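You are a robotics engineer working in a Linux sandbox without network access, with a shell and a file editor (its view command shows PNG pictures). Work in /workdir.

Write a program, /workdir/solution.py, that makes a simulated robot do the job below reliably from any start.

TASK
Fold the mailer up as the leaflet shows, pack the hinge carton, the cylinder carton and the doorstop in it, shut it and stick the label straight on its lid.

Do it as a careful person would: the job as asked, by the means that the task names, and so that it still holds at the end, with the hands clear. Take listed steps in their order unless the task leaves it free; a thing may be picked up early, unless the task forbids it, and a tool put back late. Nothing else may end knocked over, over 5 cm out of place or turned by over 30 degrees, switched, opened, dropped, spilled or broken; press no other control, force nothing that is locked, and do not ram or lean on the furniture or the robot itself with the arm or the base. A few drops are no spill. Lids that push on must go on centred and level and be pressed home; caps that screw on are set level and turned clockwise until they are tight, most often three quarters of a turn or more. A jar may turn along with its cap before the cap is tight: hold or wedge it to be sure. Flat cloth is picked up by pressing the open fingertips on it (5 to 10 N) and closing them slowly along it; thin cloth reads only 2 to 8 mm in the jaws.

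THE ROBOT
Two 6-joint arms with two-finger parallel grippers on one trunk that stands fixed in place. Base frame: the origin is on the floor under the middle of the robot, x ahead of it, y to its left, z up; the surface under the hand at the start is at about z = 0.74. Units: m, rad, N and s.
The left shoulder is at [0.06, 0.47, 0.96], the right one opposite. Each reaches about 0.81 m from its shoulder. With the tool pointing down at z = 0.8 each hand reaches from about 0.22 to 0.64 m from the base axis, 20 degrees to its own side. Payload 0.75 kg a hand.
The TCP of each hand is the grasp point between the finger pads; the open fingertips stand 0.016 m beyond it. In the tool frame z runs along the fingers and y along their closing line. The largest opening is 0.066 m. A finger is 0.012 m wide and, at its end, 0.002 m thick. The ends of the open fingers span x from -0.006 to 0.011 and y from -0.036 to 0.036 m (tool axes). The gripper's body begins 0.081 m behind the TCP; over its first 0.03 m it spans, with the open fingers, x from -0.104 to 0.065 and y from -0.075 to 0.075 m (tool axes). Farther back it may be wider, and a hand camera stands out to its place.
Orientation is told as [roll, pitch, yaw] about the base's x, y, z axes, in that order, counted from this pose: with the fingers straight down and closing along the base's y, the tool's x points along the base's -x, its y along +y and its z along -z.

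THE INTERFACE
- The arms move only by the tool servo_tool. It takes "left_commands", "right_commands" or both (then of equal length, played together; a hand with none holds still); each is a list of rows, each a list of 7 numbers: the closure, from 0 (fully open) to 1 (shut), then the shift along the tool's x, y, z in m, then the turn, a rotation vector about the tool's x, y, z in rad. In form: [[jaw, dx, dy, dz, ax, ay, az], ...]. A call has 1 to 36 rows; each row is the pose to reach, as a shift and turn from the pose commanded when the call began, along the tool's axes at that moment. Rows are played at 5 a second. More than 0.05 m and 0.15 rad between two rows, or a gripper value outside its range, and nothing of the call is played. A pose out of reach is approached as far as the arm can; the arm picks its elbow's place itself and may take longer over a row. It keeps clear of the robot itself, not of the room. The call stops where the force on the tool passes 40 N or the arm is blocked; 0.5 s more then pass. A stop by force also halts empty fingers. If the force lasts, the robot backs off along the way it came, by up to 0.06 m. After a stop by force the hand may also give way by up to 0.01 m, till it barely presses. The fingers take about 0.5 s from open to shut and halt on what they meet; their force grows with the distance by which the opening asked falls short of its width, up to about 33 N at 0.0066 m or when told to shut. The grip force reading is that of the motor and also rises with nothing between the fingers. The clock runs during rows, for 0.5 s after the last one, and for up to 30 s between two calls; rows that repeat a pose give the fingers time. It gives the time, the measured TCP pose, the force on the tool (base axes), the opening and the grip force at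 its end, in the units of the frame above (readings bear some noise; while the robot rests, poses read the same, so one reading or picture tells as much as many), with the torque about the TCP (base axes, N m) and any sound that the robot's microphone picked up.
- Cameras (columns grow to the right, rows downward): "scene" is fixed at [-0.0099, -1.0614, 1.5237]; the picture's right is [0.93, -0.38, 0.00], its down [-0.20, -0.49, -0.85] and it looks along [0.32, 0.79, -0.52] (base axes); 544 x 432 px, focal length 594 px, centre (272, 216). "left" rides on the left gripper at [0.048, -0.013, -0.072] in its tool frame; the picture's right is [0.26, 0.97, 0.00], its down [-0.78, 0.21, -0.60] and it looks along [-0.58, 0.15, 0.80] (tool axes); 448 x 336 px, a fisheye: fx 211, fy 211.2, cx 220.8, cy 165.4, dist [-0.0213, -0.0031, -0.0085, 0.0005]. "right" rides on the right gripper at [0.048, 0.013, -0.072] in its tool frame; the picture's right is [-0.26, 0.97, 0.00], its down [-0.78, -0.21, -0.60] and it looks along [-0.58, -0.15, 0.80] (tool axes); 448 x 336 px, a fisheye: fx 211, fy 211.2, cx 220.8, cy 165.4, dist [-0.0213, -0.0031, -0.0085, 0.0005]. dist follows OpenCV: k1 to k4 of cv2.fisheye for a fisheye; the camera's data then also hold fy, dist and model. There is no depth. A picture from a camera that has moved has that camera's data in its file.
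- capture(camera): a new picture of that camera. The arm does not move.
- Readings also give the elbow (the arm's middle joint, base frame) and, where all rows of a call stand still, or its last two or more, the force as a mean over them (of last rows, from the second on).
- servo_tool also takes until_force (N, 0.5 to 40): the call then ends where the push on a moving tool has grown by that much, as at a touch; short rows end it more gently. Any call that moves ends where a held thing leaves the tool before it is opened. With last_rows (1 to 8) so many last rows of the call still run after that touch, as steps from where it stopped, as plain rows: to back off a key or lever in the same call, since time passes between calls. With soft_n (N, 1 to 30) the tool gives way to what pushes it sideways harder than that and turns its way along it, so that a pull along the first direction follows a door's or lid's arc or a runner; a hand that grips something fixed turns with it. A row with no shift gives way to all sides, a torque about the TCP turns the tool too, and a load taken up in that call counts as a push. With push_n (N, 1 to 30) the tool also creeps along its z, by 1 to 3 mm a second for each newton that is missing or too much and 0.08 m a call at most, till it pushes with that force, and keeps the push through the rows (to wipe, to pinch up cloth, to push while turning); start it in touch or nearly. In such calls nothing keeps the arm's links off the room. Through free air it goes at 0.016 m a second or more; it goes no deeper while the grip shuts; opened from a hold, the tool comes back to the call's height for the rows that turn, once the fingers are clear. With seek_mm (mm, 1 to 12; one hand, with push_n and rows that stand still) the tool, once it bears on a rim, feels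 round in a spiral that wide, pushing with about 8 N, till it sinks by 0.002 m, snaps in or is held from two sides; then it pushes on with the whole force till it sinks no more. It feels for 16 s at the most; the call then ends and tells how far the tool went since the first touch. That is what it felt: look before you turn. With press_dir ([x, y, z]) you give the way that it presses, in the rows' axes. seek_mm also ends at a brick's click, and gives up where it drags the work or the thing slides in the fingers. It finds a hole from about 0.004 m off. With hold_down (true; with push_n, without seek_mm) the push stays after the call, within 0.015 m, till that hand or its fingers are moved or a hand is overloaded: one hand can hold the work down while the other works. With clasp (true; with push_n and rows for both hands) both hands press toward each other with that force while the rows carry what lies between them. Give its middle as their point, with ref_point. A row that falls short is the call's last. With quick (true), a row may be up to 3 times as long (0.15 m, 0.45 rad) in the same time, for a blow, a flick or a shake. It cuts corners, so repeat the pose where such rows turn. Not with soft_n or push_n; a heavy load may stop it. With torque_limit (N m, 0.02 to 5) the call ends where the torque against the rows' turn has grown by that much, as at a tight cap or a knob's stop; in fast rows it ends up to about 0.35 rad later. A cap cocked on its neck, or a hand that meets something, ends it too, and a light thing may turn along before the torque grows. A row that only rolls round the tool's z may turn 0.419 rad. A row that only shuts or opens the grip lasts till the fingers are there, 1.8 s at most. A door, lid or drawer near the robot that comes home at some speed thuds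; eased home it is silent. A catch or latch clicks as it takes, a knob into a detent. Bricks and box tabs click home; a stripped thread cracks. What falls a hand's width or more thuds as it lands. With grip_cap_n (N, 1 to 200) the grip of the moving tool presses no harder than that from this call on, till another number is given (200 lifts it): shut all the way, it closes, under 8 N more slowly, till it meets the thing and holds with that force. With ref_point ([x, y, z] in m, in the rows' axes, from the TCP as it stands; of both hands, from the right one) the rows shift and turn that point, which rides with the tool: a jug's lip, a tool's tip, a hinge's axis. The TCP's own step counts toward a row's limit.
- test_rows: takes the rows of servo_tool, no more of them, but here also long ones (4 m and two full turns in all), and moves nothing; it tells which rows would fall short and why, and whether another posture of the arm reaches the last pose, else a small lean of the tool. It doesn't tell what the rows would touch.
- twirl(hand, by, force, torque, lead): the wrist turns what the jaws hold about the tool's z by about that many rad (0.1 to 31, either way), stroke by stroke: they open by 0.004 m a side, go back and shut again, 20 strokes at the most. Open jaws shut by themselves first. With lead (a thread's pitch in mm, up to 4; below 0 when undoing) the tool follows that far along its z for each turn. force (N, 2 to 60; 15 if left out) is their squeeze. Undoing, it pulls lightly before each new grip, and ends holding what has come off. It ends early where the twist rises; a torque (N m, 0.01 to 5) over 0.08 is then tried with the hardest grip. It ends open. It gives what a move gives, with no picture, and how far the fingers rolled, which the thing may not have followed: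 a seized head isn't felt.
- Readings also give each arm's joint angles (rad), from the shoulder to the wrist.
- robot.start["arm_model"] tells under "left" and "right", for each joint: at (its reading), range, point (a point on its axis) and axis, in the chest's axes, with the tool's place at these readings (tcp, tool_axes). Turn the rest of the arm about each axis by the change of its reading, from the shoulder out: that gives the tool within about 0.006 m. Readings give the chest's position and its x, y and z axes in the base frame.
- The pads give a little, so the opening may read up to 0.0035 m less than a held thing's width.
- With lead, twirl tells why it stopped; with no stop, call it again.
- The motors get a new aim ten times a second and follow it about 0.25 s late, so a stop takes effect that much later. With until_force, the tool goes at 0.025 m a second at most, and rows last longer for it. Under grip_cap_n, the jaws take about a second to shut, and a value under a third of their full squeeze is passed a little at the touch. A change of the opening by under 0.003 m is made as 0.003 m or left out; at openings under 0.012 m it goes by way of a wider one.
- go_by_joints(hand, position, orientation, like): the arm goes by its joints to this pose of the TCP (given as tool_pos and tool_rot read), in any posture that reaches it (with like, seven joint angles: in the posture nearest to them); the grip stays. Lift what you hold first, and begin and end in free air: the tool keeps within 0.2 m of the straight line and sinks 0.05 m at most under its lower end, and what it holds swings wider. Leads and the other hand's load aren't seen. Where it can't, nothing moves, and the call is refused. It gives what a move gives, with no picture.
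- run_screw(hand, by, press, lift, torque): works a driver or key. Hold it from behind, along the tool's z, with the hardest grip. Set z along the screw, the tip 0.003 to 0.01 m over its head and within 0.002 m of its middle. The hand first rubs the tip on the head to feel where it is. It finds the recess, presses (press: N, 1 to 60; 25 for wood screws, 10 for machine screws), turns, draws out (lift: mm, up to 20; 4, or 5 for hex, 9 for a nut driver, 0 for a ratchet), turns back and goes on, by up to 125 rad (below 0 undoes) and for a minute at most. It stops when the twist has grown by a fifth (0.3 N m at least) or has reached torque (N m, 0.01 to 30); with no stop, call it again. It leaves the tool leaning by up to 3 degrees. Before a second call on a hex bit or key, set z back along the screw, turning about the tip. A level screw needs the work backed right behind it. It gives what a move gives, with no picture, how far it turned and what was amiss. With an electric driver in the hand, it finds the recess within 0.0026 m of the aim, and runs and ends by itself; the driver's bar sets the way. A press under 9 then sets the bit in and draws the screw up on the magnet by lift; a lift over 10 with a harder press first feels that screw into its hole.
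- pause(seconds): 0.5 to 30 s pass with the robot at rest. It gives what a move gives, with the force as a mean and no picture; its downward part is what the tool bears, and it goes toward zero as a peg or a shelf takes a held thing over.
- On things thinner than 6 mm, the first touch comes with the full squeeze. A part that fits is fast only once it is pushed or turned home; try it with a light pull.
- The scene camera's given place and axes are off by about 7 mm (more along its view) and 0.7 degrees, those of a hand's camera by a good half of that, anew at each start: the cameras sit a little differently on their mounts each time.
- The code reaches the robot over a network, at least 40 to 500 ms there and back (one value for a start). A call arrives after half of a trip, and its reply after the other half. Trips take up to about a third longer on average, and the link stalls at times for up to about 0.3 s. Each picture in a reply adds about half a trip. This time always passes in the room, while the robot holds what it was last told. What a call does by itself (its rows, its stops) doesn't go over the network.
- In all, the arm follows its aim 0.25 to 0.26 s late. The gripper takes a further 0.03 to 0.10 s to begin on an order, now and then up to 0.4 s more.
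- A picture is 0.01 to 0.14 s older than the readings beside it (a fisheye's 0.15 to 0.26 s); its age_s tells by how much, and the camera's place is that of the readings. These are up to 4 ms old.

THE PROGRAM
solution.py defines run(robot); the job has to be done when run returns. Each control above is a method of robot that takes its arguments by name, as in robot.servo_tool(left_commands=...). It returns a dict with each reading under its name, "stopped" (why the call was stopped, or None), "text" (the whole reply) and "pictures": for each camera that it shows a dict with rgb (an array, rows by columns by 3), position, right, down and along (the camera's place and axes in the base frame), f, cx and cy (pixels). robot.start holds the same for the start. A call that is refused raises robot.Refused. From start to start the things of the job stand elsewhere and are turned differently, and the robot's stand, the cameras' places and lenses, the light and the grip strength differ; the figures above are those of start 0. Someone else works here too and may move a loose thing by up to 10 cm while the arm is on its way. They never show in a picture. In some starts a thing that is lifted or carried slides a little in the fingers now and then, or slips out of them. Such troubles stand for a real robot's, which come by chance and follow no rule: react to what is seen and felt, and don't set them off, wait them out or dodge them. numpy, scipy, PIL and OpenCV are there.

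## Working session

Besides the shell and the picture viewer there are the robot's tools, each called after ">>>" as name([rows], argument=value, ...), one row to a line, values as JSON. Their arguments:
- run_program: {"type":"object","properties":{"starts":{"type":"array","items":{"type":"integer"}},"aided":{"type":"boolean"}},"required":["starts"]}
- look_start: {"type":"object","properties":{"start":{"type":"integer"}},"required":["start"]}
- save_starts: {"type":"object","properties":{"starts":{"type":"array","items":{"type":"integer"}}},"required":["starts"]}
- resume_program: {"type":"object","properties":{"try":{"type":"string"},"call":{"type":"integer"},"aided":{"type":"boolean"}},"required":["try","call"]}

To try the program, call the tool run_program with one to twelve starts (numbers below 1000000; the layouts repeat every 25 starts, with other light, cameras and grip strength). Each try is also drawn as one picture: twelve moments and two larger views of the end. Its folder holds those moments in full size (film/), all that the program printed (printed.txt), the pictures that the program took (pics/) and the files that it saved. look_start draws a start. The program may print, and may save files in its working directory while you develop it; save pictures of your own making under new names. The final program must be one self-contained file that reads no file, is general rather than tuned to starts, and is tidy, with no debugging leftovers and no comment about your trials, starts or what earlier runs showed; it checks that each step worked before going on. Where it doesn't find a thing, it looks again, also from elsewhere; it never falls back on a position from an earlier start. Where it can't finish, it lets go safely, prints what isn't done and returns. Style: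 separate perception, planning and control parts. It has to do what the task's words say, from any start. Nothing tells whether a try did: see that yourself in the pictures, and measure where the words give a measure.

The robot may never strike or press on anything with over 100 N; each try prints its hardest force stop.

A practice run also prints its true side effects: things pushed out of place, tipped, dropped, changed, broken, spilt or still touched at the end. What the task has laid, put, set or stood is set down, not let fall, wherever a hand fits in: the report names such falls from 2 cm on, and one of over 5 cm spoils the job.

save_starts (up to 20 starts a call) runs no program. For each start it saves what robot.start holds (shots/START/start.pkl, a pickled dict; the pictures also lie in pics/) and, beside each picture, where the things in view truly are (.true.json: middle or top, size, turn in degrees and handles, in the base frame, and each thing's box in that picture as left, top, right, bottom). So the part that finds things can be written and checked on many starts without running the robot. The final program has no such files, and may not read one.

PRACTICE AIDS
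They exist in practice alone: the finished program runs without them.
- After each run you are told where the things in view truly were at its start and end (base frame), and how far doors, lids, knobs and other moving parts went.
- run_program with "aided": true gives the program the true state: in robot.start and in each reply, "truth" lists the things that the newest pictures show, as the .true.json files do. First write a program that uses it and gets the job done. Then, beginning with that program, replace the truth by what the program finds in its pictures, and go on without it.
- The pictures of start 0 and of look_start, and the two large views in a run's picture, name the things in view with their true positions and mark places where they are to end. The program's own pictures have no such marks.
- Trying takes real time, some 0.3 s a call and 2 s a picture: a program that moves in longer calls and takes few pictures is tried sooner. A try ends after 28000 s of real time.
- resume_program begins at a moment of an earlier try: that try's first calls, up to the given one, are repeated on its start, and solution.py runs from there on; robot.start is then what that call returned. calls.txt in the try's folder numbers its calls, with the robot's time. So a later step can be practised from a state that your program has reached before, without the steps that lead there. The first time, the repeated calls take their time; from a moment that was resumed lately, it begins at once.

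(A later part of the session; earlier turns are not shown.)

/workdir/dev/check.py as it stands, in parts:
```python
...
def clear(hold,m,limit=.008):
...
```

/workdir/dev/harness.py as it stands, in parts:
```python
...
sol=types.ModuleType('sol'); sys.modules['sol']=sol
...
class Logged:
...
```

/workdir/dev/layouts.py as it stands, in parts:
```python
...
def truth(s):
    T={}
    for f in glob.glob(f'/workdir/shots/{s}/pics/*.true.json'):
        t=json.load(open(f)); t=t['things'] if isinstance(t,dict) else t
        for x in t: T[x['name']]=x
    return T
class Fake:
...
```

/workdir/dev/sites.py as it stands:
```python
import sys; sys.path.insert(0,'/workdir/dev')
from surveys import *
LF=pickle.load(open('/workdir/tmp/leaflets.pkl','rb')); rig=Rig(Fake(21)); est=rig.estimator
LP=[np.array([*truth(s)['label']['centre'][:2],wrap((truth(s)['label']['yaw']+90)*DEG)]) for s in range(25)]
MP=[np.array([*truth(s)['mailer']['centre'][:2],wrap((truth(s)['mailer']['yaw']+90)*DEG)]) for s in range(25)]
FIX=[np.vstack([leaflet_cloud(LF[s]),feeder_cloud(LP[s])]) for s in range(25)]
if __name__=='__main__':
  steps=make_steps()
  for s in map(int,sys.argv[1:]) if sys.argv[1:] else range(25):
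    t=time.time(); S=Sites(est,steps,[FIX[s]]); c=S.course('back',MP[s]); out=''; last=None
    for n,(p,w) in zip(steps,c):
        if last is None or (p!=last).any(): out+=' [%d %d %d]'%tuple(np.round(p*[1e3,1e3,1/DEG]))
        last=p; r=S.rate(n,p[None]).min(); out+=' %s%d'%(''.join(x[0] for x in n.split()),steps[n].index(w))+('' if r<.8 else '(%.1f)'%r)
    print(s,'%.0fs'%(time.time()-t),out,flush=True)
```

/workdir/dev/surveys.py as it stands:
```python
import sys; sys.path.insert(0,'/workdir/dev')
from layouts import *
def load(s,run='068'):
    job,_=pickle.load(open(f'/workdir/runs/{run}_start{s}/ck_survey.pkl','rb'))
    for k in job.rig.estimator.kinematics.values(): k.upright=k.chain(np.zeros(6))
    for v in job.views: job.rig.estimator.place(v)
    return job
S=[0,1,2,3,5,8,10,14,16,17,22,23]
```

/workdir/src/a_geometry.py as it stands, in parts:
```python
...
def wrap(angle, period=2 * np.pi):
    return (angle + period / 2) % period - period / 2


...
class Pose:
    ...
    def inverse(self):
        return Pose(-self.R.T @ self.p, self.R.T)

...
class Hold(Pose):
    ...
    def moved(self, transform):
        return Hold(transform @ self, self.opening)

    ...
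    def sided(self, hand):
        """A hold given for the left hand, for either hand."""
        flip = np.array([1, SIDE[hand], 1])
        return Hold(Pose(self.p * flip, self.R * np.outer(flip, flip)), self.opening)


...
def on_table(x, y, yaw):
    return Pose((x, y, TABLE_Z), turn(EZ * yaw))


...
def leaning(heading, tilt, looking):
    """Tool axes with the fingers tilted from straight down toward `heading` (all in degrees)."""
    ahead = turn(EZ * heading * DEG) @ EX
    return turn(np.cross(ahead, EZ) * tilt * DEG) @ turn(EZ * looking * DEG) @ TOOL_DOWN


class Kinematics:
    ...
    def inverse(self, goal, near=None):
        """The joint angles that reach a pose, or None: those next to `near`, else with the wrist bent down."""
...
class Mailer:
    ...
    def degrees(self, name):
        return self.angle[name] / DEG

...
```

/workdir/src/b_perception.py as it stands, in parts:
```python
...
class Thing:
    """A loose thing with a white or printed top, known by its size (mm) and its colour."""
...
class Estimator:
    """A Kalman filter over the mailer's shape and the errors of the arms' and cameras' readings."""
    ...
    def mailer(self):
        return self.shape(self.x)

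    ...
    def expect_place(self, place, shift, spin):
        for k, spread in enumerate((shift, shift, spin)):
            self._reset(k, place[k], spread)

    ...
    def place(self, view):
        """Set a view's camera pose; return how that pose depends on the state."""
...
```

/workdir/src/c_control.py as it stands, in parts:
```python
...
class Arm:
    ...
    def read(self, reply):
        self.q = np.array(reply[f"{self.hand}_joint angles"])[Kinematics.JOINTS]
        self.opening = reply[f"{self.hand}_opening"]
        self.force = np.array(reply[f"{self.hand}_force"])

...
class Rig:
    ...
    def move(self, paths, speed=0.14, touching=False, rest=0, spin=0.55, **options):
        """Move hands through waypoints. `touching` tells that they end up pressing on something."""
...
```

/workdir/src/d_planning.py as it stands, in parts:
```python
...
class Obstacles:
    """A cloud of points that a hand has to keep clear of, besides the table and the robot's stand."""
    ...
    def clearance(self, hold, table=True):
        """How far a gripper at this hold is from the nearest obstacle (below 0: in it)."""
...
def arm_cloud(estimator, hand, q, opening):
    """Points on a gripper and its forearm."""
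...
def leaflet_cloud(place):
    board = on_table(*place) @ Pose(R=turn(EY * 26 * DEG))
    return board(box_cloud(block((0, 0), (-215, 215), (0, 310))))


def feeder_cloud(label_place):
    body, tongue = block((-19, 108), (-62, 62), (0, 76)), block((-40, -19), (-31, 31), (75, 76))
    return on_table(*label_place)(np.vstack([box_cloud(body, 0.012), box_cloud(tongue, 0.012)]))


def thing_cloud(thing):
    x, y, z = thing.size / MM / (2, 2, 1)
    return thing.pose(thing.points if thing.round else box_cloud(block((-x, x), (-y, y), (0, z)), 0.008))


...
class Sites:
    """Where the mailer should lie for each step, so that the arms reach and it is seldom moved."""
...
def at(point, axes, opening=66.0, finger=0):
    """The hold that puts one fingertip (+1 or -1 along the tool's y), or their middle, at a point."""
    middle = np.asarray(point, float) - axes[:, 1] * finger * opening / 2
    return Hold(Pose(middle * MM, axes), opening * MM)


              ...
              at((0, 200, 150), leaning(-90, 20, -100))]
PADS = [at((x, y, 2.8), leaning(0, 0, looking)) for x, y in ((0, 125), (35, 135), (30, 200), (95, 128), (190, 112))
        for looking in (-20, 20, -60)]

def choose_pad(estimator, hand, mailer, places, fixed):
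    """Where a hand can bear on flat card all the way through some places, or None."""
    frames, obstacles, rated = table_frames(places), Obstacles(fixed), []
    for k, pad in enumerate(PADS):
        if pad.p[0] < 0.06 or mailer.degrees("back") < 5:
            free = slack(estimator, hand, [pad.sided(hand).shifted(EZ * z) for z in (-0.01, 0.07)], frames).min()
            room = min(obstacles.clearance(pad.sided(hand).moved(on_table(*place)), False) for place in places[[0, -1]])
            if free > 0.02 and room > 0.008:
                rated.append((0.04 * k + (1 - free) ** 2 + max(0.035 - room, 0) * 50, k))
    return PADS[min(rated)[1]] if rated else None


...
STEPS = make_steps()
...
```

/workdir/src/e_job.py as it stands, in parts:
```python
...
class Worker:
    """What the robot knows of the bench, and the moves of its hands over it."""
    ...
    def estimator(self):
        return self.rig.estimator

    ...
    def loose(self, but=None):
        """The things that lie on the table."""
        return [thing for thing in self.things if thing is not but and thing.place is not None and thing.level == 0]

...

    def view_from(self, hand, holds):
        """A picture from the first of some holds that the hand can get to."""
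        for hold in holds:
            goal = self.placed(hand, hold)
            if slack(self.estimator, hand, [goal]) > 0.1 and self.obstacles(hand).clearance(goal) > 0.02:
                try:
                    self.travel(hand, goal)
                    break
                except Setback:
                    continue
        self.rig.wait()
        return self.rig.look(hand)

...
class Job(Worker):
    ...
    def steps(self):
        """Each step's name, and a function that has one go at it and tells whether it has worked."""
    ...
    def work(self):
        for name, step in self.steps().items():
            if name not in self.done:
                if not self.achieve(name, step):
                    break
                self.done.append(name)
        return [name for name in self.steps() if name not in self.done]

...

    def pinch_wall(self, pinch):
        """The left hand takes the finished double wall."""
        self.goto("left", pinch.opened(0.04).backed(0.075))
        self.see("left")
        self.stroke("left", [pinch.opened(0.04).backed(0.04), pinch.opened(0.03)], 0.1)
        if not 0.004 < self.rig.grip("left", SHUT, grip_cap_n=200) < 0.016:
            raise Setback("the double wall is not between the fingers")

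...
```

```bash
cd /workdir && cat > dev/dry.py <<'E'
"""dev: run the job against a kinematic stand-in (no pictures); reports setbacks and near misses"""
import sys,traceback; sys.path.insert(0,'/workdir/dev')
from sites import *
NEAR={}; STEP=['']; CLOCK=[0,0]
def send(s,steps,options,resume=True):
    CLOCK[0]+=len(steps)/5+.5; CLOCK[1]+=1
    for h in steps[0]:
        a=s.arms[h]; a.command,a.jaw=steps[-1][h]; a.q=a.aim; a.opening=(1-a.jaw)*.066
Rig._send=send; Rig.wait=lambda s,t=0:None; Rig.look=lambda s,h:None
play=Rig.play
def watched(s,tracks,*a,**k):
    for h,T in tracks.items():
        o=s.arms[OTHER[h]]
        for name,cl in (('fixed',J.fixed),('arm',[arm_cloud(s.estimator,o.hand,o.q,o.opening)] if len(tracks)==1 else []),('thing',[thing_cloud(t) for t in J.loose(HELD[0])])):
            ob=Obstacles(cl); d=min(ob.clearance(x,False) for x in T[::2]+T[-1:])
            if d<.008:
                fr=[f for f in traceback.extract_stack() if 'e_job' in f.filename and f.name not in('move','stroke','goto','travel')][-1]
                key=(STEP[0],name,h[0],fr.lineno); NEAR[key]=min(NEAR.get(key,1),d)
    r=play(s,tracks,*a,**k)
    for h in tracks: s.arms[h].q=s.arms[h].aim
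    s.heard='click'; return r
Rig.play=watched; HELD=[None]
def grip(s,h,jaw,**k):
    f=sys._getframe(1); n=f.f_code.co_name; o=(1-jaw)*.066
    if jaw==SHUT: o={'pick':f.f_locals['thing'].size[1] if n=='pick' else 0,'pinch_wall':.009}.get(n,.002)
    s.arms[h].jaw=jaw; s.arms[h].opening=o; return o
Rig.grip=grip; Rig.felt=lambda *a:None
Worker.observe=lambda *a,**k:True; Estimator.search=Estimator.scan=Estimator.observe=lambda *a,**k:1; Thing.fit=lambda *a,**k:1
def reloc(s,t,v): HELD[0]=t; return True
Job.relocate=reloc
class Tab:
    def depth(s,p): return np.minimum(.56-p[:,1],p[:,0]-.2)
for s in map(int,sys.argv[1:]):
    t0=time.time(); J=Job(Fake(s)); T=truth(s); NEAR.clear(); CLOCK[:]=0,0; J.estimator.expect_place(MP[s],.001,.001)
    for k,t in enumerate(J.things): t.place=np.array([*T[t.name]['centre'][:2],T[t.name]['yaw']*DEG]) if t.name in T else np.array([.3+.1*k,.47,0])
    J.label.place=LP[s]; J.fixed=[leaflet_cloud(LF[s]),feeder_cloud(LP[s])]; J.table=Tab(); J.sites=Sites(J.estimator,STEPS,J.fixed)
    J.rig.move({h:[LOOKOUTS[0].sided(h).moved(on_table(0,0,0))] for h in HANDS}); out=[]
    for name,f in list(J.steps().items())[1:]:
        STEP[0]=name.replace(' the','').replace('fold ','')
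        try: f(0)
        except Setback as e:
            fr=[f for f in traceback.extract_tb(sys.exc_info()[2]) if f.name not in('move','stroke','goto','travel','play')][-1]; out.append(f'FAIL {name}: {e} @{fr.name}:{fr.lineno}'); break
    print(s,f'{time.time()-t0:.0f}s sim {CLOCK[0]:.0f}s {CLOCK[1]} calls',*out,'; '.join(f'{k[0]} {k[1]} {k[2]}:{k[3]} {d*1e3:.0f}' for k,d in NEAR.items()),flush=True)
E
python dev/dry.py 21
```

```text
21 15s sim 729s 306 calls stick label on fixed r:588 6; stick label on fixed r:589 2; stick label on fixed r:590 -1
```

```bash
cd /workdir && (python dev/dry.py 0 1 2 3 4 5 6 7 8 9 10 11 12 > tmp/o1 2>&1 &  python dev/dry.py 13 14 15 16 17 18 19 20 22 23 24 > tmp/o2 2>&1; wait); cat tmp/o1 tmp/o2 | sed 's/stick label on fixed r:5\(88\|89\|90\) -\?[0-9]*;\?//g' | cut -c1-330
```

```text
0 15s sim 694s 291 calls   
1 14s sim 689s 292 calls   
2 14s sim 747s 307 calls   
3 7s sim 35s 20 calls FAIL fold the back wall: the hands find no place to bear on the card @drag:321 
4 17s sim 787s 318 calls   
5 16s sim 710s 310 calls   
6 15s sim 711s 306 calls   
7 14s sim 709s 296 calls   
8 13s sim 658s 285 calls   
9 13s sim 638s 277 calls   
10 17s sim 762s 322 calls   
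11 16s sim 734s 310 calls   
12 16s sim 718s 310 calls back wall fixed l:261 4; back wall fixed l:263 5;   
13 15s sim 726s 305 calls   
14 14s sim 723s 306 calls   
15 14s sim 694s 297 calls   
16 15s sim 701s 303 calls   
17 15s sim 745s 318 calls   
18 14s sim 667s 283 calls   
19 15s sim 718s 310 calls   
20 15s sim 738s 314 calls   
22 16s sim 706s 309 calls   
23 15s sim 709s 308 calls   
24 16s sim 694s 303 calls   
```

```bash
cd /workdir && python - <<'E'
s=open('src/d_planning.py').read()
a=s.index('PADS = ['); b=s.index('def choose_pad')
s=s[:a]+'''PADS = [at((x, y, 2.8), leaning(-55, tilt, looking)) for tilt in (0, 18)
        for x, y in ((0, 125), (35, 135), (30, 200), (-20, 75), (95, 128), (190, 112)) for looking in (-20, 20, -60)]


'''+s[b:]
s=s.replace("rated.append((0.04 * k +","rated.append((0.025 * k +")
open('src/d_planning.py','w').write(s)
E
cat > dev/job.py <<'E'
"""dev: run the job with logging against the truth, checkpoints and recorded views"""
import sys,traceback; sys.path.insert(0,'/workdir/dev')
import harness; from harness import *
LOG=[None]
def log(*a,**k):
    if LOG[0] is None: LOG[0]=open('log.txt','w')
    print(*a,**k,file=LOG[0],flush=True)
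sol.print=harness.print=log
Sites.__getstate__=lambda s:{k:v for k,v in s.__dict__.items() if k!='steps'}
Sites.__setstate__=lambda s,d:s.__dict__.update(d,steps=STEPS)
AB=lambda n:n.replace('left ','L').replace('right ','R').replace(' ear','E').replace('front','f').replace('back','b').replace('outer','o').replace('inner','i').replace('wing','w')
def tangles(f):
    A={k:v['now'] for k,v in f.items() if 'now' in v}
    return A
def caller(skip=('move','stroke','goto','travel','observe','view_from','rise','check')):
    return '<'.join([f'{f.name}:{f.lineno}' for f in traceback.extract_stack() if 'e_job' in f.filename and f.name not in skip+('achieve','work')][::-1][:2])
look0=Rig.look; VIEWS=[]
def look(s,name):
    s.robot.fresh={}; v=look0(s,name); v.truth=dict(s.robot.fresh); v.no=s.robot.n; return v
Rig.look=look
def report(job,views,ok):
    m=job.mailer; T={}
    for v in views: T.update(v.truth or {})
    out=f'  [{job.rig.robot.n}] {caller()} {"".join(v.name[0] for v in views)} {"" if ok else "LOST "}{" ".join("%.2f"%x for x in SH[-len(views):])} {np.round(m.place*[1e3,1e3,57.3])}'
    if 'mailer' in T:
        t=T['mailer']; out+=f" d{np.round(np.r_[m.place[:2]*1e3-np.array(t['centre'][:2])*1e3,wrap(m.place[2]-(t['yaw']+90)*DEG)/DEG])}"+(f" TILT{t['tilt']}" if t['tilt']>1 else '')
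    A=tangles(T)
    for k in HINGES:
        e,t=m.degrees(k),A.get(k)
        if abs(e)>2 or (t is not None and abs(t)>2): out+=f' {AB(k)}={e:.0f}'+('' if t is None else '' if abs(t-e)<2.5 else f'/{t:.0f}'+('!' if abs(t-e)>7 else ''))+('?' if t is None else '')
    log(out)
SH=[]; obs0=Estimator.observe
def eobs(s,*a): SH.append(obs0(s,*a)); return SH[-1]
Estimator.observe=eobs
wobs=Worker.observe
def observe(s,views,*a,**k):
    prior=(s.estimator.x.copy(),s.estimator.P.copy()); ok=wobs(s,views,*a,**k); report(s,views,ok)
    pickle.dump((views,prior,s.estimator,caller(),ok),open(f'obs_{s.rig.robot.n:04d}.pkl','wb')); return ok
Worker.observe=observe
fit0=Thing.fit
def fit(s,views,place,*a,**k):
    r=fit0(s,views,place,*a,**k); T={}
    for v in views: T.update(getattr(v,'truth',None) or {})
    t=T.get(s.name); d=''
    if t and s.place is not None: d=f" d{np.round(np.r_[s.place[:2]*1e3-np.array(t['centre'][:2])*1e3,wrap(s.place[2]-(t['yaw']+90*(s.name=='label'))*DEG,np.pi)/DEG*(not s.round)])} z{t['centre'][2]} t{t['tilt']}"
    log(f'  fit {s.name} {r:.2f} {None if s.place is None else np.round(s.place*[1e3,1e3,57.3])}{d}')
    if len(views)<3: pickle.dump((views,s,place),open(f'fit_{views[-1].no:04d}.pkl','wb'))
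    return r
Thing.fit=fit
send0=Rig._send
def send(s,steps,options,resume=True):
    r=send0(s,steps,options,resume); h=list(steps[0])[0]; a=s.arms[h]
    if a.touching or r or len(steps)==3:
        B=s.estimator.mailer.base; log(f'    {s.robot.n} {caller()} {"".join(k[0] for k in steps[0])} at{np.round(B.inverse()(s.tip(h).p)*1e3)} off{np.round(B.R.T@(s.tip(h).p-s.aim(h).p)*1e3)} o{a.opening*1e3:.1f} Fz{a.force[2]:.0f}')
    return r
Rig._send=send
felt0=Rig.felt
def felt(s,h,z):
    b=s.tip(h).p[2]; felt0(s,h,z); log(f'    felt {h} {(s.tip(h).p[2]-b)*1e3:.1f}')
Rig.felt=felt
class Done(BaseException): pass
def go(robot,resume=None,until=None,tries=None,patch=None):
    """resume: (run number, step index) ; until: last step index"""
    t0=time.time()
    if resume:
        job,n=pickle.load(open(glob.glob(f'/workdir/runs/{resume[0]}*/ck_{resume[1]}.pkl')[0],'rb')); job.rig.robot=Logged(robot,n)
    else: job=Job(Logged(robot))
    if tries: job.TRIES=tries
    if patch: patch(job)
    names=list(job.steps()); ach=Job.achieve; S=[]
    def achieve(s,name,step):
        k=names.index(name)
        if until is not None and k>until: raise Done
        r=s.rig.robot; s.rig.robot=None; pickle.dump((s,r.n),open(f'ck_{k}.pkl','wb')); s.rig.robot=r
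        log(f'== {k} {name} call {r.n} t={r.time:.0f} real {time.time()-t0:.0f}'); count=[0]
        def counted(a):
            count[0]+=1
            if a: log(f'-- again {name}')
            return step(a)
        ok=ach(s,name,counted)
        if count[0]>1 or not ok: S.append(f'{k}x{count[0]}')
        return ok
    Job.achieve=achieve
    try: left=job.work(); res=f'FAILED at {left[0]}' if left else 'complete'
    except Done: res='until'
    except Exception: log(traceback.format_exc()); res='CRASH '+traceback.format_exc()[-300:]
    r=job.rig.robot; job.rig.robot=None; pickle.dump((job,r.n),open('ck_end.pkl','wb'))
    log(f'== end {res} call {r.n} t={r.time:.0f} real {time.time()-t0:.0f}'); print(res,*S)
E
cat > solution.py <<'E'
import sys; sys.path.insert(0,'/workdir/dev')
from job import *
def run(robot): go(robot,tries=2)
E
python dev/dry.py 3 | cut -c1-200
```

```text
3 15s sim 699s 298 calls stick label on fixed r:588 5; stick label on arm r:588 6; stick label on thing r:588 6; stick label on fixed r:589 2; stick label on fixed r:590 -1
```

>>> run_program(starts=[21,7,13], aided=true)

```text
start 21: the program ran to its end; ended at 767 s after 448 calls; force stops 1, the hardest at 47 N; side effects: none; picture: runs/069_start21/film.png
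truly, at the start (base frame, m): mailer middle [0.353, -0.014, 0.741], turned -85.0 degrees; hinge carton middle [0.369, 0.321, 0.749], turned 62.0 degrees; mailer inside top [0.357, -0.014, 0.743], turned -85.0 degrees; cylinder carton middle [0.471, 0.327, 0.75], turned -37.0 degrees; doorstop middle [0.607, 0.208, 0.75], turned -28.0 degrees; label middle [0.446, -0.392, 0.815], turned -84.0 degrees; mailer right outer wall middle [0.365, -0.149, 0.741], turned to 0.0 degrees (shut 90.0, open 0.0); mailer right front ear middle [0.272, -0.149, 0.741], turned to -0.0 degrees (shut 90.0, open 0.0); mailer right wall top middle [0.368, -0.184, 0.741], turned to 0.0 degrees (shut 90.0, open 0.0); mailer front wall middle [0.26, -0.023, 0.741], turned to 0.0 degrees (shut 90.0, open 0.0); mailer right back ear middle [0.455, -0.133, 0.741], turned to 0.0 degrees (shut 90.0, open 0.0); mailer right inner wall middle [0.371, -0.218, 0.741], turned to 0.0 degrees (shut 90.0, open 0.0); mailer back wall middle [0.445, -0.006, 0.741], turned to -0.0 degrees (shut 90.0, open 0.0); mailer left outer wall middle [0.341, 0.12, 0.741], turned to 0.0 degrees (shut 90.0, open 0.0); mailer left front ear middle [0.25, 0.104, 0.741], turned to -0.0 degrees (shut 90.0, open 0.0); mailer right lid wing middle [0.547, -0.113, 0.741], turned to 0.0 degrees (shut 90.0, open 0.0)
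truly, at the end (base frame, m): mailer middle [0.361, -0.012, 0.741], turned -91.0 degrees; hinge carton middle [0.45, 0.421, 0.749], turned -1.0 degrees; mailer inside top [0.365, -0.012, 0.743], turned -91.0 degrees; cylinder carton middle [0.569, 0.359, 0.75], turned 89.0 degrees; doorstop middle [0.602, 0.462, 0.75], turned -28.0 degrees; label middle [0.446, -0.392, 0.815], turned -84.0 degrees; mailer left lid wing middle [0.426, 0.102, 0.865], turned to 0.9 degrees (shut 90.0, open 0.0); mailer right lid wing middle [0.421, -0.129, 0.865], turned to 0.7 degrees (shut 90.0, open 0.0); mailer left wall top middle [0.363, 0.088, 0.805], turned to 81.2 degrees (shut 90.0, open 0.0); mailer right wall top middle [0.359, -0.112, 0.805], turned to 84.2 degrees (shut 90.0, open 0.0); mailer left outer wall middle [0.363, 0.091, 0.773], turned to 89.6 degrees (shut 90.0, open 0.0); mailer right outer wall middle [0.359, -0.116, 0.773], turned to 89.6 degrees (shut 90.0, open 0.0); mailer left inner wall middle [0.363, 0.084, 0.775], turned to 98.1 degrees (shut 90.0, open 0.0); mailer right inner wall middle [0.36, -0.108, 0.774], turned to 95.1 degrees (shut 90.0, open 0.0); mailer lid middle [0.424, -0.013, 0.864], turned to -0.4 degrees (shut 90.0, open 0.0); mailer tuck flap middle [0.425, -0.013, 0.952], turned to -0.0 degrees (shut 90.0, open 0.0)
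truly, parts that move: mailer right outer wall turns from 90 (shut) to 0 (open) degrees: 0 at the start, -0.7 to 90.4 on the way, 89.6 at the end; mailer right front ear turns from 90 (shut) to 0 (open) degrees: -0 at the start, -1.6 to 163.8 on the way, 89.5 at the end; mailer right wall top turns from 90 (shut) to 0 (open) degrees: 0 at the start, -0.2 to 99.3 on the way, 84.2 at the end; mailer front wall turns from 90 (shut) to 0 (open) degrees: 0 at the start, -0.3 to 89.4 on the way, 89.4 at the end; mailer right back ear turns from 90 (shut) to 0 (open) degrees: 0 at the start, -1.5 to 165.1 on the way, 89.5 at the end; mailer right inner wall turns from 90 (shut) to 0 (open) degrees: 0 at the start, 0 to 110 on the way, 95.1 at the end; mailer back wall turns from 90 (shut) to 0 (open) degrees: -0 at the start, -0 to 90.4 on the way, 89.6 at the end; mailer left outer wall turns from 90 (shut) to 0 (open) degrees: 0 at the start, -0.1 to 90.4 on the way, 89.6 at the end
FAILED at roll the right side 2x2 8x2

start 7: the program ran to its end; ended at 667 s after 346 calls; force stops 0; side effects: none; picture: runs/069_start7/film.png
truly, at the start (base frame, m): mailer middle [0.297, -0.042, 0.741], turned -75.0 degrees; hinge carton middle [0.471, 0.396, 0.749], turned 76.0 degrees; mailer inside top [0.301, -0.041, 0.743], turned -75.0 degrees; cylinder carton middle [0.511, 0.268, 0.75], turned 108.0 degrees; doorstop middle [0.329, 0.341, 0.75], turned 13.0 degrees; label middle [0.364, -0.396, 0.815], turned -65.0 degrees; mailer back wall middle [0.387, -0.018, 0.741], turned to -0.0 degrees (shut 90.0, open 0.0); mailer right back ear middle [0.419, -0.141, 0.741], turned to 0.0 degrees (shut 90.0, open 0.0); mailer right outer wall middle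 [0.333, -0.173, 0.741], turned to 0.0 degrees (shut 90.0, open 0.0); mailer right wall top middle [0.342, -0.206, 0.741], turned to 0.0 degrees (shut 90.0, open 0.0); mailer front wall middle [0.207, -0.067, 0.741], turned to 0.0 degrees (shut 90.0, open 0.0); mailer lid middle [0.475, 0.007, 0.741], turned to -0.0 degrees (shut 90.0, open 0.0); mailer right front ear middle [0.242, -0.19, 0.741], turned to -0.0 degrees (shut 90.0, open 0.0); mailer right lid wing middle [0.506, -0.105, 0.741], turned to 0.0 degrees (shut 90.0, open 0.0); mailer right inner wall middle [0.351, -0.239, 0.741], turned to 0.0 degrees (shut 90.0, open 0.0); mailer left back ear middle [0.351, 0.105, 0.741], turned to 0.0 degrees (shut 90.0, open 0.0)
truly, at the end (base frame, m): mailer middle [0.409, 0.053, 0.741], turned -98.0 degrees; hinge carton middle [0.528, 0.438, 0.749], turned 89.0 degrees; mailer inside top [0.413, 0.052, 0.743], turned -98.0 degrees; cylinder carton middle [0.615, 0.331, 0.75], turned -91.0 degrees; doorstop middle [0.316, 0.424, 0.75], turned 12.0 degrees; label middle [0.364, -0.396, 0.815], turned -65.0 degrees; mailer right lid wing middle [0.451, -0.07, 0.865], turned to 0.3 degrees (shut 90.0, open 0.0); mailer left lid wing middle [0.485, 0.158, 0.865], turned to -1.4 degrees (shut 90.0, open 0.0); mailer left wall top middle [0.423, 0.152, 0.805], turned to 80.5 degrees (shut 90.0, open 0.0); mailer right inner wall middle [0.379, -0.149, 0.742], turned to 0.0 degrees (shut 90.0, open 0.0); mailer right wall top middle [0.384, -0.115, 0.742], turned to -0.1 degrees (shut 90.0, open 0.0); mailer left outer wall middle [0.424, 0.155, 0.773], turned to 89.6 degrees (shut 90.0, open 0.0); mailer right front ear middle [0.359, -0.045, 0.772], turned to 81.8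 degrees (shut 90.0, open 0.0); mailer left inner wall middle [0.423, 0.148, 0.775], turned to 98.8 degrees (shut 90.0, open 0.0); mailer right back ear middle [0.427, -0.054, 0.771], turned to 83.9 degrees (shut 90.0, open 0.0); mailer right outer wall middle [0.389, -0.081, 0.742], turned to 0.5 degrees (shut 90.0, open 0.0)
truly, parts that move: mailer back wall turns from 90 (shut) to 0 (open) degrees: -0 at the start, -0 to 91.8 on the way, 91 at the end; mailer right back ear turns from 90 (shut) to 0 (open) degrees: 0 at the start, -1.6 to 164.5 on the way, 83.9 at the end; mailer right outer wall turns from 90 (shut) to 0 (open) degrees: 0 at the start, -0.4 to 2.1 on the way, 0.5 at the end; mailer right wall top turns from 90 (shut) to 0 (open) degrees: 0 at the start, -0.2 to 0.8 on the way, -0.1 at the end; mailer front wall turns from 90 (shut) to 0 (open) degrees: 0 at the start, -0.9 to 89.7 on the way, 89.7 at the end; mailer lid turns from 90 (shut) to 0 (open) degrees: -0 at the start, -0.9 to -0 on the way, -0.4 at the end; mailer right front ear turns from 90 (shut) to 0 (open) degrees: -0 at the start, -2.8 to 164.6 on the way, 81.8 at the end; mailer right lid wing turns from 90 (shut) to 0 (open) degrees: 0 at the start, 0 to 0.3 on the way, 0.3 at the end
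FAILED at roll the left side 7x2

start 13: the program ran to its end; ended at 604 s after 327 calls; force stops 0; side effects: none; picture: runs/069_start13/film.png
truly, at the start (base frame, m): mailer middle [0.354, -0.002, 0.741], turned -91.0 degrees; hinge carton middle [0.306, 0.349, 0.749], turned 152.0 degrees; mailer inside top [0.358, -0.002, 0.743], turned -91.0 degrees; cylinder carton middle [0.436, 0.292, 0.75], turned -53.0 degrees; doorstop middle [0.587, 0.301, 0.75], turned -29.0 degrees; label middle [0.53, -0.295, 0.815], turned -102.0 degrees; mailer left inner wall middle [0.358, 0.203, 0.741], turned to 0.0 degrees (shut 90.0, open 0.0); mailer left wall top middle [0.358, 0.168, 0.741], turned to 0.0 degrees (shut 90.0, open 0.0); mailer front wall middle [0.261, 0.0, 0.741], turned to 0.0 degrees (shut 90.0, open 0.0); mailer right front ear middle [0.26, -0.127, 0.741], turned to -0.0 degrees (shut 90.0, open 0.0); mailer right outer wall middle [0.352, -0.137, 0.741], turned to 0.0 degrees (shut 90.0, open 0.0); mailer left outer wall middle [0.357, 0.133, 0.741], turned to 0.0 degrees (shut 90.0, open 0.0); mailer right wall top middle [0.351, -0.171, 0.741], turned to 0.0 degrees (shut 90.0, open 0.0); mailer left back ear middle [0.448, 0.124, 0.741], turned to 0.0 degrees (shut 90.0, open 0.0); mailer right inner wall middle [0.35, -0.206, 0.741], turned to 0.0 degrees (shut 90.0, open 0.0); mailer left front ear middle [0.265, 0.128, 0.741], turned to -0.0 degrees (shut 90.0, open 0.0)
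truly, at the end (base frame, m): mailer middle [0.366, 0.099, 0.742], turned -92.0 degrees; hinge carton middle [0.31, 0.44, 0.749], turned -180.0 degrees; mailer inside top [0.37, 0.099, 0.743], turned -92.0 degrees; cylinder carton middle [0.538, 0.395, 0.75], turned 120.0 degrees; doorstop middle [0.587, 0.301, 0.75], turned -29.0 degrees; label middle [0.53, -0.295, 0.815], turned -102.0 degrees; mailer left inner wall middle [0.374, 0.303, 0.742], turned to 0.1 degrees (shut 90.0, open 0.0); mailer right lid wing middle [0.481, -0.021, 0.851], turned to -0.4 degrees (shut 90.0, open 0.0); mailer left wall top middle [0.373, 0.269, 0.742], turned to -0.1 degrees (shut 90.0, open 0.0); mailer left outer wall middle [0.371, 0.234, 0.742], turned to 0.0 degrees (shut 90.0, open 0.0); mailer left back ear middle [0.422, 0.2, 0.781], turned to 83.4 degrees (shut 90.0, open 0.0); mailer left front ear middle [0.312, 0.204, 0.782], turned to 83.5 degrees (shut 90.0, open 0.0); mailer right back ear middle [0.426, -0.028, 0.774], turned to 26.3 degrees (shut 90.0, open 0.0); mailer left lid wing middle [0.491, 0.209, 0.851], turned to -0.1 degrees (shut 90.0, open 0.0); mailer right inner wall middle [0.358, -0.105, 0.742], turned to 0.2 degrees (shut 90.0, open 0.0); mailer right wall top middle [0.359, -0.071, 0.742], turned to 0.0 degrees (shut 90.0, open 0.0)
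truly, parts that move: mailer left inner wall turns from 90 (shut) to 0 (open) degrees: 0 at the start, -0.2 to 0.3 on the way, 0.1 at the end; mailer left wall top turns from 90 (shut) to 0 (open) degrees: 0 at the start, -0.3 to 0.3 on the way, -0.1 at the end; mailer front wall turns from 90 (shut) to 0 (open) degrees: 0 at the start, -0.4 to 68.9 on the way, 53.1 at the end; mailer right front ear turns from 90 (shut) to 0 (open) degrees: -0 at the start, -2.6 to 165.1 on the way, 84.5 at the end; mailer right outer wall turns from 90 (shut) to 0 (open) degrees: 0 at the start, -2.1 to 1.9 on the way, 0.4 at the end; mailer left outer wall turns from 90 (shut) to 0 (open) degrees: 0 at the start, -0.2 to 10.6 on the way, 0 at the end; mailer right wall top turns from 90 (shut) to 0 (open) degrees: 0 at the start, -1.2 to 0.5 on the way, 0 at the end; mailer left back ear turns from 90 (shut) to 0 (open) degrees: 0 at the start, -27.7 to 163.6 on the way, 83.4 at the end
FAILED at fold the right back ear 1x2 6x2
```

```bash
cd /workdir && cut -c1-190 runs/069_start21/log.txt | head -120
```

```text
== 0 find everything call 0 t=0 real 0
  fit hinge carton 0.82 [370. 325.  62.] d[1. 4. 0.] z0.749 t0
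  fit cylinder carton 0.77 [472. 333. -35.] d[1. 6. 2.] z0.75 t0
  fit doorstop 0.87 [610. 214.   0.] d[3. 6. 0.] z0.75 t0
  fit label 0.89 [ 455. -387.    7.] d[9. 5. 1.] z0.815 t0
== 1 fold the back wall call 21 t=28 real 42
  fit hinge carton -0.03 [370. 325.  62.] d[-57. -74.   1.] z0.749 t0
  fit hinge carton 0.83 [428. 403.  61.] d[ 1.  4. -0.] z0.749 t0
  fit hinge carton 0.89 [428. 403.  61.] d[1. 4. 0.] z0.749 t0
    31 pick:262<clear_way:300 l at[111. 403.   5.] off[ 1. -1.  1.] o51.5 Fz4
    32 pick:263<clear_way:300 l at[108. 403.  36.] off[-3. -1. -4.] o51.5 Fz-8
    35 put:278<park:291 l at[134. 424.   5.] off[-1.  1.  1.] o51.5 Fz6
    36 put:280<park:291 l at[135. 424.   5.] off[ 0.  1. -2.] o59.5 Fz-4
    37 put:281<park:291 l at[134. 425.  62.] off[-0.  1. -3.] o59.5 Fz-5
  fit cylinder carton 0.98 [471. 332. -37.] d[0. 5. 0.] z0.75 t0
    46 pick:262<clear_way:300 l at[147. 328.   4.] off[-0. -1. -1.] o41.4 Fz3
    47 pick:263<clear_way:300 l at[147. 330.  36.] off[-0.  0. -3.] o41.4 Fz-7
    53 put:278<park:291 l at[248. 352.   4.] off[-0. -0. -1.] o41.4 Fz1
    54 put:280<park:291 l at[248. 352.   4.] off[-0. -0. -3.] o49.4 Fz-3
  fit doorstop 0.91 [607. 215.   0.] d[0. 7. 0.] z0.75 t0
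    64 pick:262<clear_way:300 l at[271. 201.   1.] off[-0.  1. -4.] o36.7 Fz6
    65 pick:263<clear_way:300 l at[271. 200.  38.] off[ 0.  0. -2.] o36.3 Fz-6
    69 put:278<park:291 l at[290. 454.   5.] off[1. 0. 1.] o36.3 Fz3
    70 put:280<park:291 l at[290. 454.   8.] off[2. 0. 1.] o45.2 Fz-3
    71 put:281<park:291 l at[289. 454.  63.] off[ 0.  0. -2.] o45.2 Fz-4
  [75] drag:325<prepare:310 lr 0.82 0.88 [357. -10.   6.] d[4. 4. 1.]
    77 drag:330<prepare:310 lr at[  1. 125.   3.] off[1. 0. 7.] o65.9 Fz17
    78 drag:331<prepare:310 lr at[ 29. 196.   4.] off[ 1. -7.  7.] o65.4 Fz1
  [81] drag:336<prepare:310 lr 0.91 0.90 [368.  52.   1.] d[4. 4. 0.]
  [86] see:98<hold_down:368 r 0.90 [369.  52.   1.] d[5. 4. 0.]
    87 hold_down:369<fold_wall:378 r at[   1. -211.   15.] off[1. 1. 2.] o65.9 Fz4
    88 hold_down:370<fold_wall:378 r at[  -0. -212.    3.] off[-0. -0.  6.] o65.9 Fz15
    felt right 0.2
    89 hold_down:372<fold_wall:378 r at[   0. -212.    3.] off[ 0.  0. 10.] o65.9 Fz22
  [91] see:98<fold_wall:380 l 0.80 [369.  53.   1.] d[5. 5. 0.]
    92 fold_wall:382 l at[ 95. 131.  16.] off[-0. -0.  2.] o65.9 Fz3
    93 fold_wall:383 l at[ 97. 124.   6.] off[2. 2. 2.] o65.9 Fz5
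    94 fold_wall:384 l at[ 97. 123.   4.] off[ 2. -0.  9.] o65.9 Fz16
    95 fold_wall:385 l at[ 98. 123.   3.] off[ 3. -0.  9.] o64.0 Fz16
    96 fold_wall:386 l at[100. 118.  19.] off[ 5. -0.  9.] o60.2 Fz10
  [98] see:98<fold_wall:389 l 0.77 [372.  56.   1.] d[5. 8. 1.] LbE=10
    102 fold_wall:392 l at[ 95. 156.  12.] off[ 0. -1.  5.] o29.8 Fz11
    felt left -0.6
    104 fold_wall:395 l at[ 95. 138.  13.] off[ 0. -0.  2.] o30.0 Fz4
    106 fold_wall:397 l at[ 42. 123.  34.] off[ 1.  3. -0.] o5.5 Fz-7
    109 fold_wall:401 r at[  -0. -216.   63.] off[ 1.  0. -1.] o65.9 Fz-5
  [115] inspect:128<changing:189 lr LOST 0.65 0.54 [365.  57.   3.] d[5. 5. 1.] b=60? LbE=5/1
  [121] inspect:128<changing:189 lr LOST 0.59 0.46 [364.  56.   3.] d[4. 4. 1.] b=60?
  [127] inspect:128<changing:189 lr 0.77 0.69 [365.  56.   3.] d[5. 4. 1.] b=59?
== 2 fold the front wall call 127 t=209 real 188
  [132] see:98<hold_down:368 r 0.90 [365.  56.   3.] d[5. 4. 1.] b=59?
    133 hold_down:369<fold_wall:378 r at[   1. -211.   14.] off[1. 1. 1.] o65.9 Fz3
    134 hold_down:370<fold_wall:378 r at[   1. -210.    4.] off[1. 2. 7.] o65.9 Fz17
    felt right -0.5
    135 hold_down:372<fold_wall:378 r at[   1. -210.    3.] off[ 1.  2. 10.] o65.9 Fz23
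  [137] see:98<fold_wall:380 l 0.90 [365.  57.   3.] d[5. 5. 1.] b=59?
    138 fold_wall:382 l at[-94. 131.  12.] off[1. 0. 0.] o64.2 Fz4
    139 fold_wall:383 l at[-95. 128.   4.] off[-0.  6.  1.] o65.5 Fz16
    140 fold_wall:384 l at[-94. 127.   2.] off[1. 3. 5.] o63.8 Fz21
    141 fold_wall:385 l at[-94. 125.   2.] off[1. 2. 5.] o60.0 Fz17
    142 fold_wall:386 l at[-94. 121.  18.] off[1. 3. 4.] o56.8 Fz12
  [144] see:98<fold_wall:389 l 0.86 [364.  59.   3.] d[4. 7. 1.] b=59? LfE=10
    147 fold_wall:392 l at[-94. 156.  13.] off[ 1. -1.  3.] o29.8 Fz19
    felt left -0.8
  [149] stopped in row 4 (left hand): the force on the tool passed its limit at 47 N (the readings are from after the stop); the commanded pose is now the measured one
    150 fold_wall:395 r at[   3. -213.    4.] off[ 1.  2. 10.] o65.9 Fz22
    150 fold_wall:395 l at[-93. 147.  13.] off[0. 0. 0.] o30.4 Fz2
setback: stopped in row 4 (left hand): the force on the tool passed its limit at 47 N (the readings are from after the stop); the commanded pose is now the measured one
    151 let_go:76<changing:186 l at[-93. 143.  17.] off[ 0. -5.  4.] o44.8 Fz10
    153 let_go:76<changing:186 r at[   3. -213.    3.] off[1. 2. 9.] o65.9 Fz24
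  [160] inspect:128<changing:189 lr 0.65 0.59 [364.  56.   3.] d[4. 4. 1.] b=60? LfE=10
-- again fold the front wall
  [165] see:98<hold_down:368 r 0.87 [364.  56.   3.] d[4. 4. 1.] b=60? LfE=10
    166 hold_down:369<fold_wall:378 r at[   1. -212.   14.] off[1. 0. 1.] o65.9 Fz3
    167 hold_down:370<fold_wall:378 r at[   1. -212.    3.] off[ 1. -0.  6.] o65.9 Fz20
    felt right 0.4
    168 hold_down:372<fold_wall:378 r at[   1. -212.    3.] off[ 1. -0.  9.] o65.9 Fz22
  [170] see:98<fold_wall:380 l 0.88 [365.  57.   3.] d[5. 5. 1.] b=60? LfE=10
    171 fold_wall:382 l at[-95. 130.  13.] off[-0. -1.  1.] o65.9 Fz4
    172 fold_wall:383 l at[-95. 127.   3.] off[0. 5. 0.] o65.9 Fz13
    173 fold_wall:384 l at[-94. 126.   1.] off[1. 3. 4.] o64.2 Fz19
    174 fold_wall:385 l at[-94. 123.   0.] off[1. 0. 3.] o58.3 Fz18
    175 fold_wall:386 l at[-95. 121.  16.] off[0. 2. 2.] o54.7 Fz9
  [177] see:98<fold_wall:389 l 0.80 [364.  59.   3.] d[4. 7. 1.] b=60? LfE=8/16!
    180 fold_wall:392 l at[-94. 156.  12.] off[ 1. -1.  2.] o30.0 Fz16
    felt left -0.3
    182 fold_wall:395 l at[-94. 137.  12.] off[ 1. -1.  0.] o30.4 Fz7
    184 fold_wall:397 l at[-42. 121.  34.] off[-1.  1. -1.] o5.1 Fz3
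    187 fold_wall:401 r at[   2. -217.   61.] off[ 0. -2. -2.] o65.9 Fz-6
  [193] inspect:128<changing:189 lr 0.73 0.66 [371.  60.   1.] d[4. 5. 0.] f=67? b=57? LfE=-3
== 3 fold the left front ear call 193 t=324 real 289
  [198] see:98<hold_down:368 r 0.88 [372.  59.   1.] d[5. 4. 0.] f=67? b=57? LfE=-3
    199 hold_down:369<fold_ear:408 r at[   1. -200.   15.] off[1. 0. 2.] o65.9 Fz3
    200 hold_down:370<fold_ear:408 r at[   1. -200.    3.] off[ 1. -0.  7.] o65.9 Fz19
    felt right -0.1
    201 hold_down:372<fold_ear:408 r at[   1. -200.    3.] off[ 1. -0.  8.] o65.9 Fz23
  [203] see:98<fold_ear:412 l LOST 0.41 [372.  59.   1.] d[5. 4. 0.] f=67? b=57? LfE=-3
    206 fold_ear:417 r at[   0. -201.   63.] off[ 0. -1. -2.] o65.9 Fz-5
  [212] inspect:128<changing:189 lr LOST 0.65 0.52 [370.  59.   1.] d[3. 4. 0.] f=64? b=57? LfE=82/79
  [218] inspect:128<changing:189 lr 0.61 0.55 [370.  59.   1.] d[3. 4. 0.] f=56? b=57? LfE=82/79
== 4 fold the left back ear call 218 t=362 real 317
  [223] see:98<hold_down:368 r 0.88 [372.  59.   1.] d[5. 4. 0.] f=56? b=57? LfE=82/79
    224 hold_down:369<fold_ear:408 r at[   1. -200.   14.] off[1. 0. 2.] o65.9 Fz3
    225 hold_down:370<fold_ear:408 r at[   0. -201.    3.] off[ 0. -1.  6.] o65.9 Fz16
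    felt right 0.2
    226 hold_down:372<fold_ear:408 r at[   0. -201.    3.] off[ 0. -1.  8.] o65.9 Fz20
  [229] see:98<fold_ear:412 l LOST 0.00 [372.  59.   1.] d[4. 2. 0.] f=56? b=57? LfE=82?
    232 fold_ear:417 r at[   0. -201.   64.] off[ 0. -1. -1.] o65.9 Fz-5
  [239] inspect:128<changing:189 lr 0.71 0.66 [371.  62.   2.] d[4. 4. 1.] f=55? b=48? LfE=82/79 LbE=85
== 5 fold the right front ear call 239 t=410 real 353
  [244] see:98<hold_down:368 l 0.88 [372.  62.   2.] d[5. 4. 1.] f=55? b=48? LfE=82/79 LbE=85
    245 hold_down:369<fold_ear:408 l at[  0. 201.  13.] off[0. 1. 0.] o65.9 Fz4
    246 hold_down:370<fold_ear:408 l at[  1. 200.   2.] off[1. 0. 4.] o65.9 Fz16
    felt left 0.8
    247 hold_down:372<fold_ear:408 l at[  1. 200.   2.] off[1. 1. 5.] o65.9 Fz21
  [249] see:98<fold_ear:412 r LOST 0.38 [372.  62.   2.] d[5. 5. 1.] f=55? b=48? LfE=82/79 LbE=85
    252 fold_ear:417 l at[  1. 199.  66.] off[ 1. -0. -2.] o65.9 Fz-6
  [258] inspect:128<changing:189 lr 0.70 0.67 [372.  61.   2.] d[4. 4. 1.] f=53? b=47? LfE=82/79 LbE=85 RfE=86/82
== 6 fold the right back ear call 258 t=441 real 375
  [263] see:98<hold_down:368 l 0.91 [373.  61.   2.] d[5. 4. 1.] f=53? b=47? LfE=82/79 LbE=85 RfE=86/82
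```

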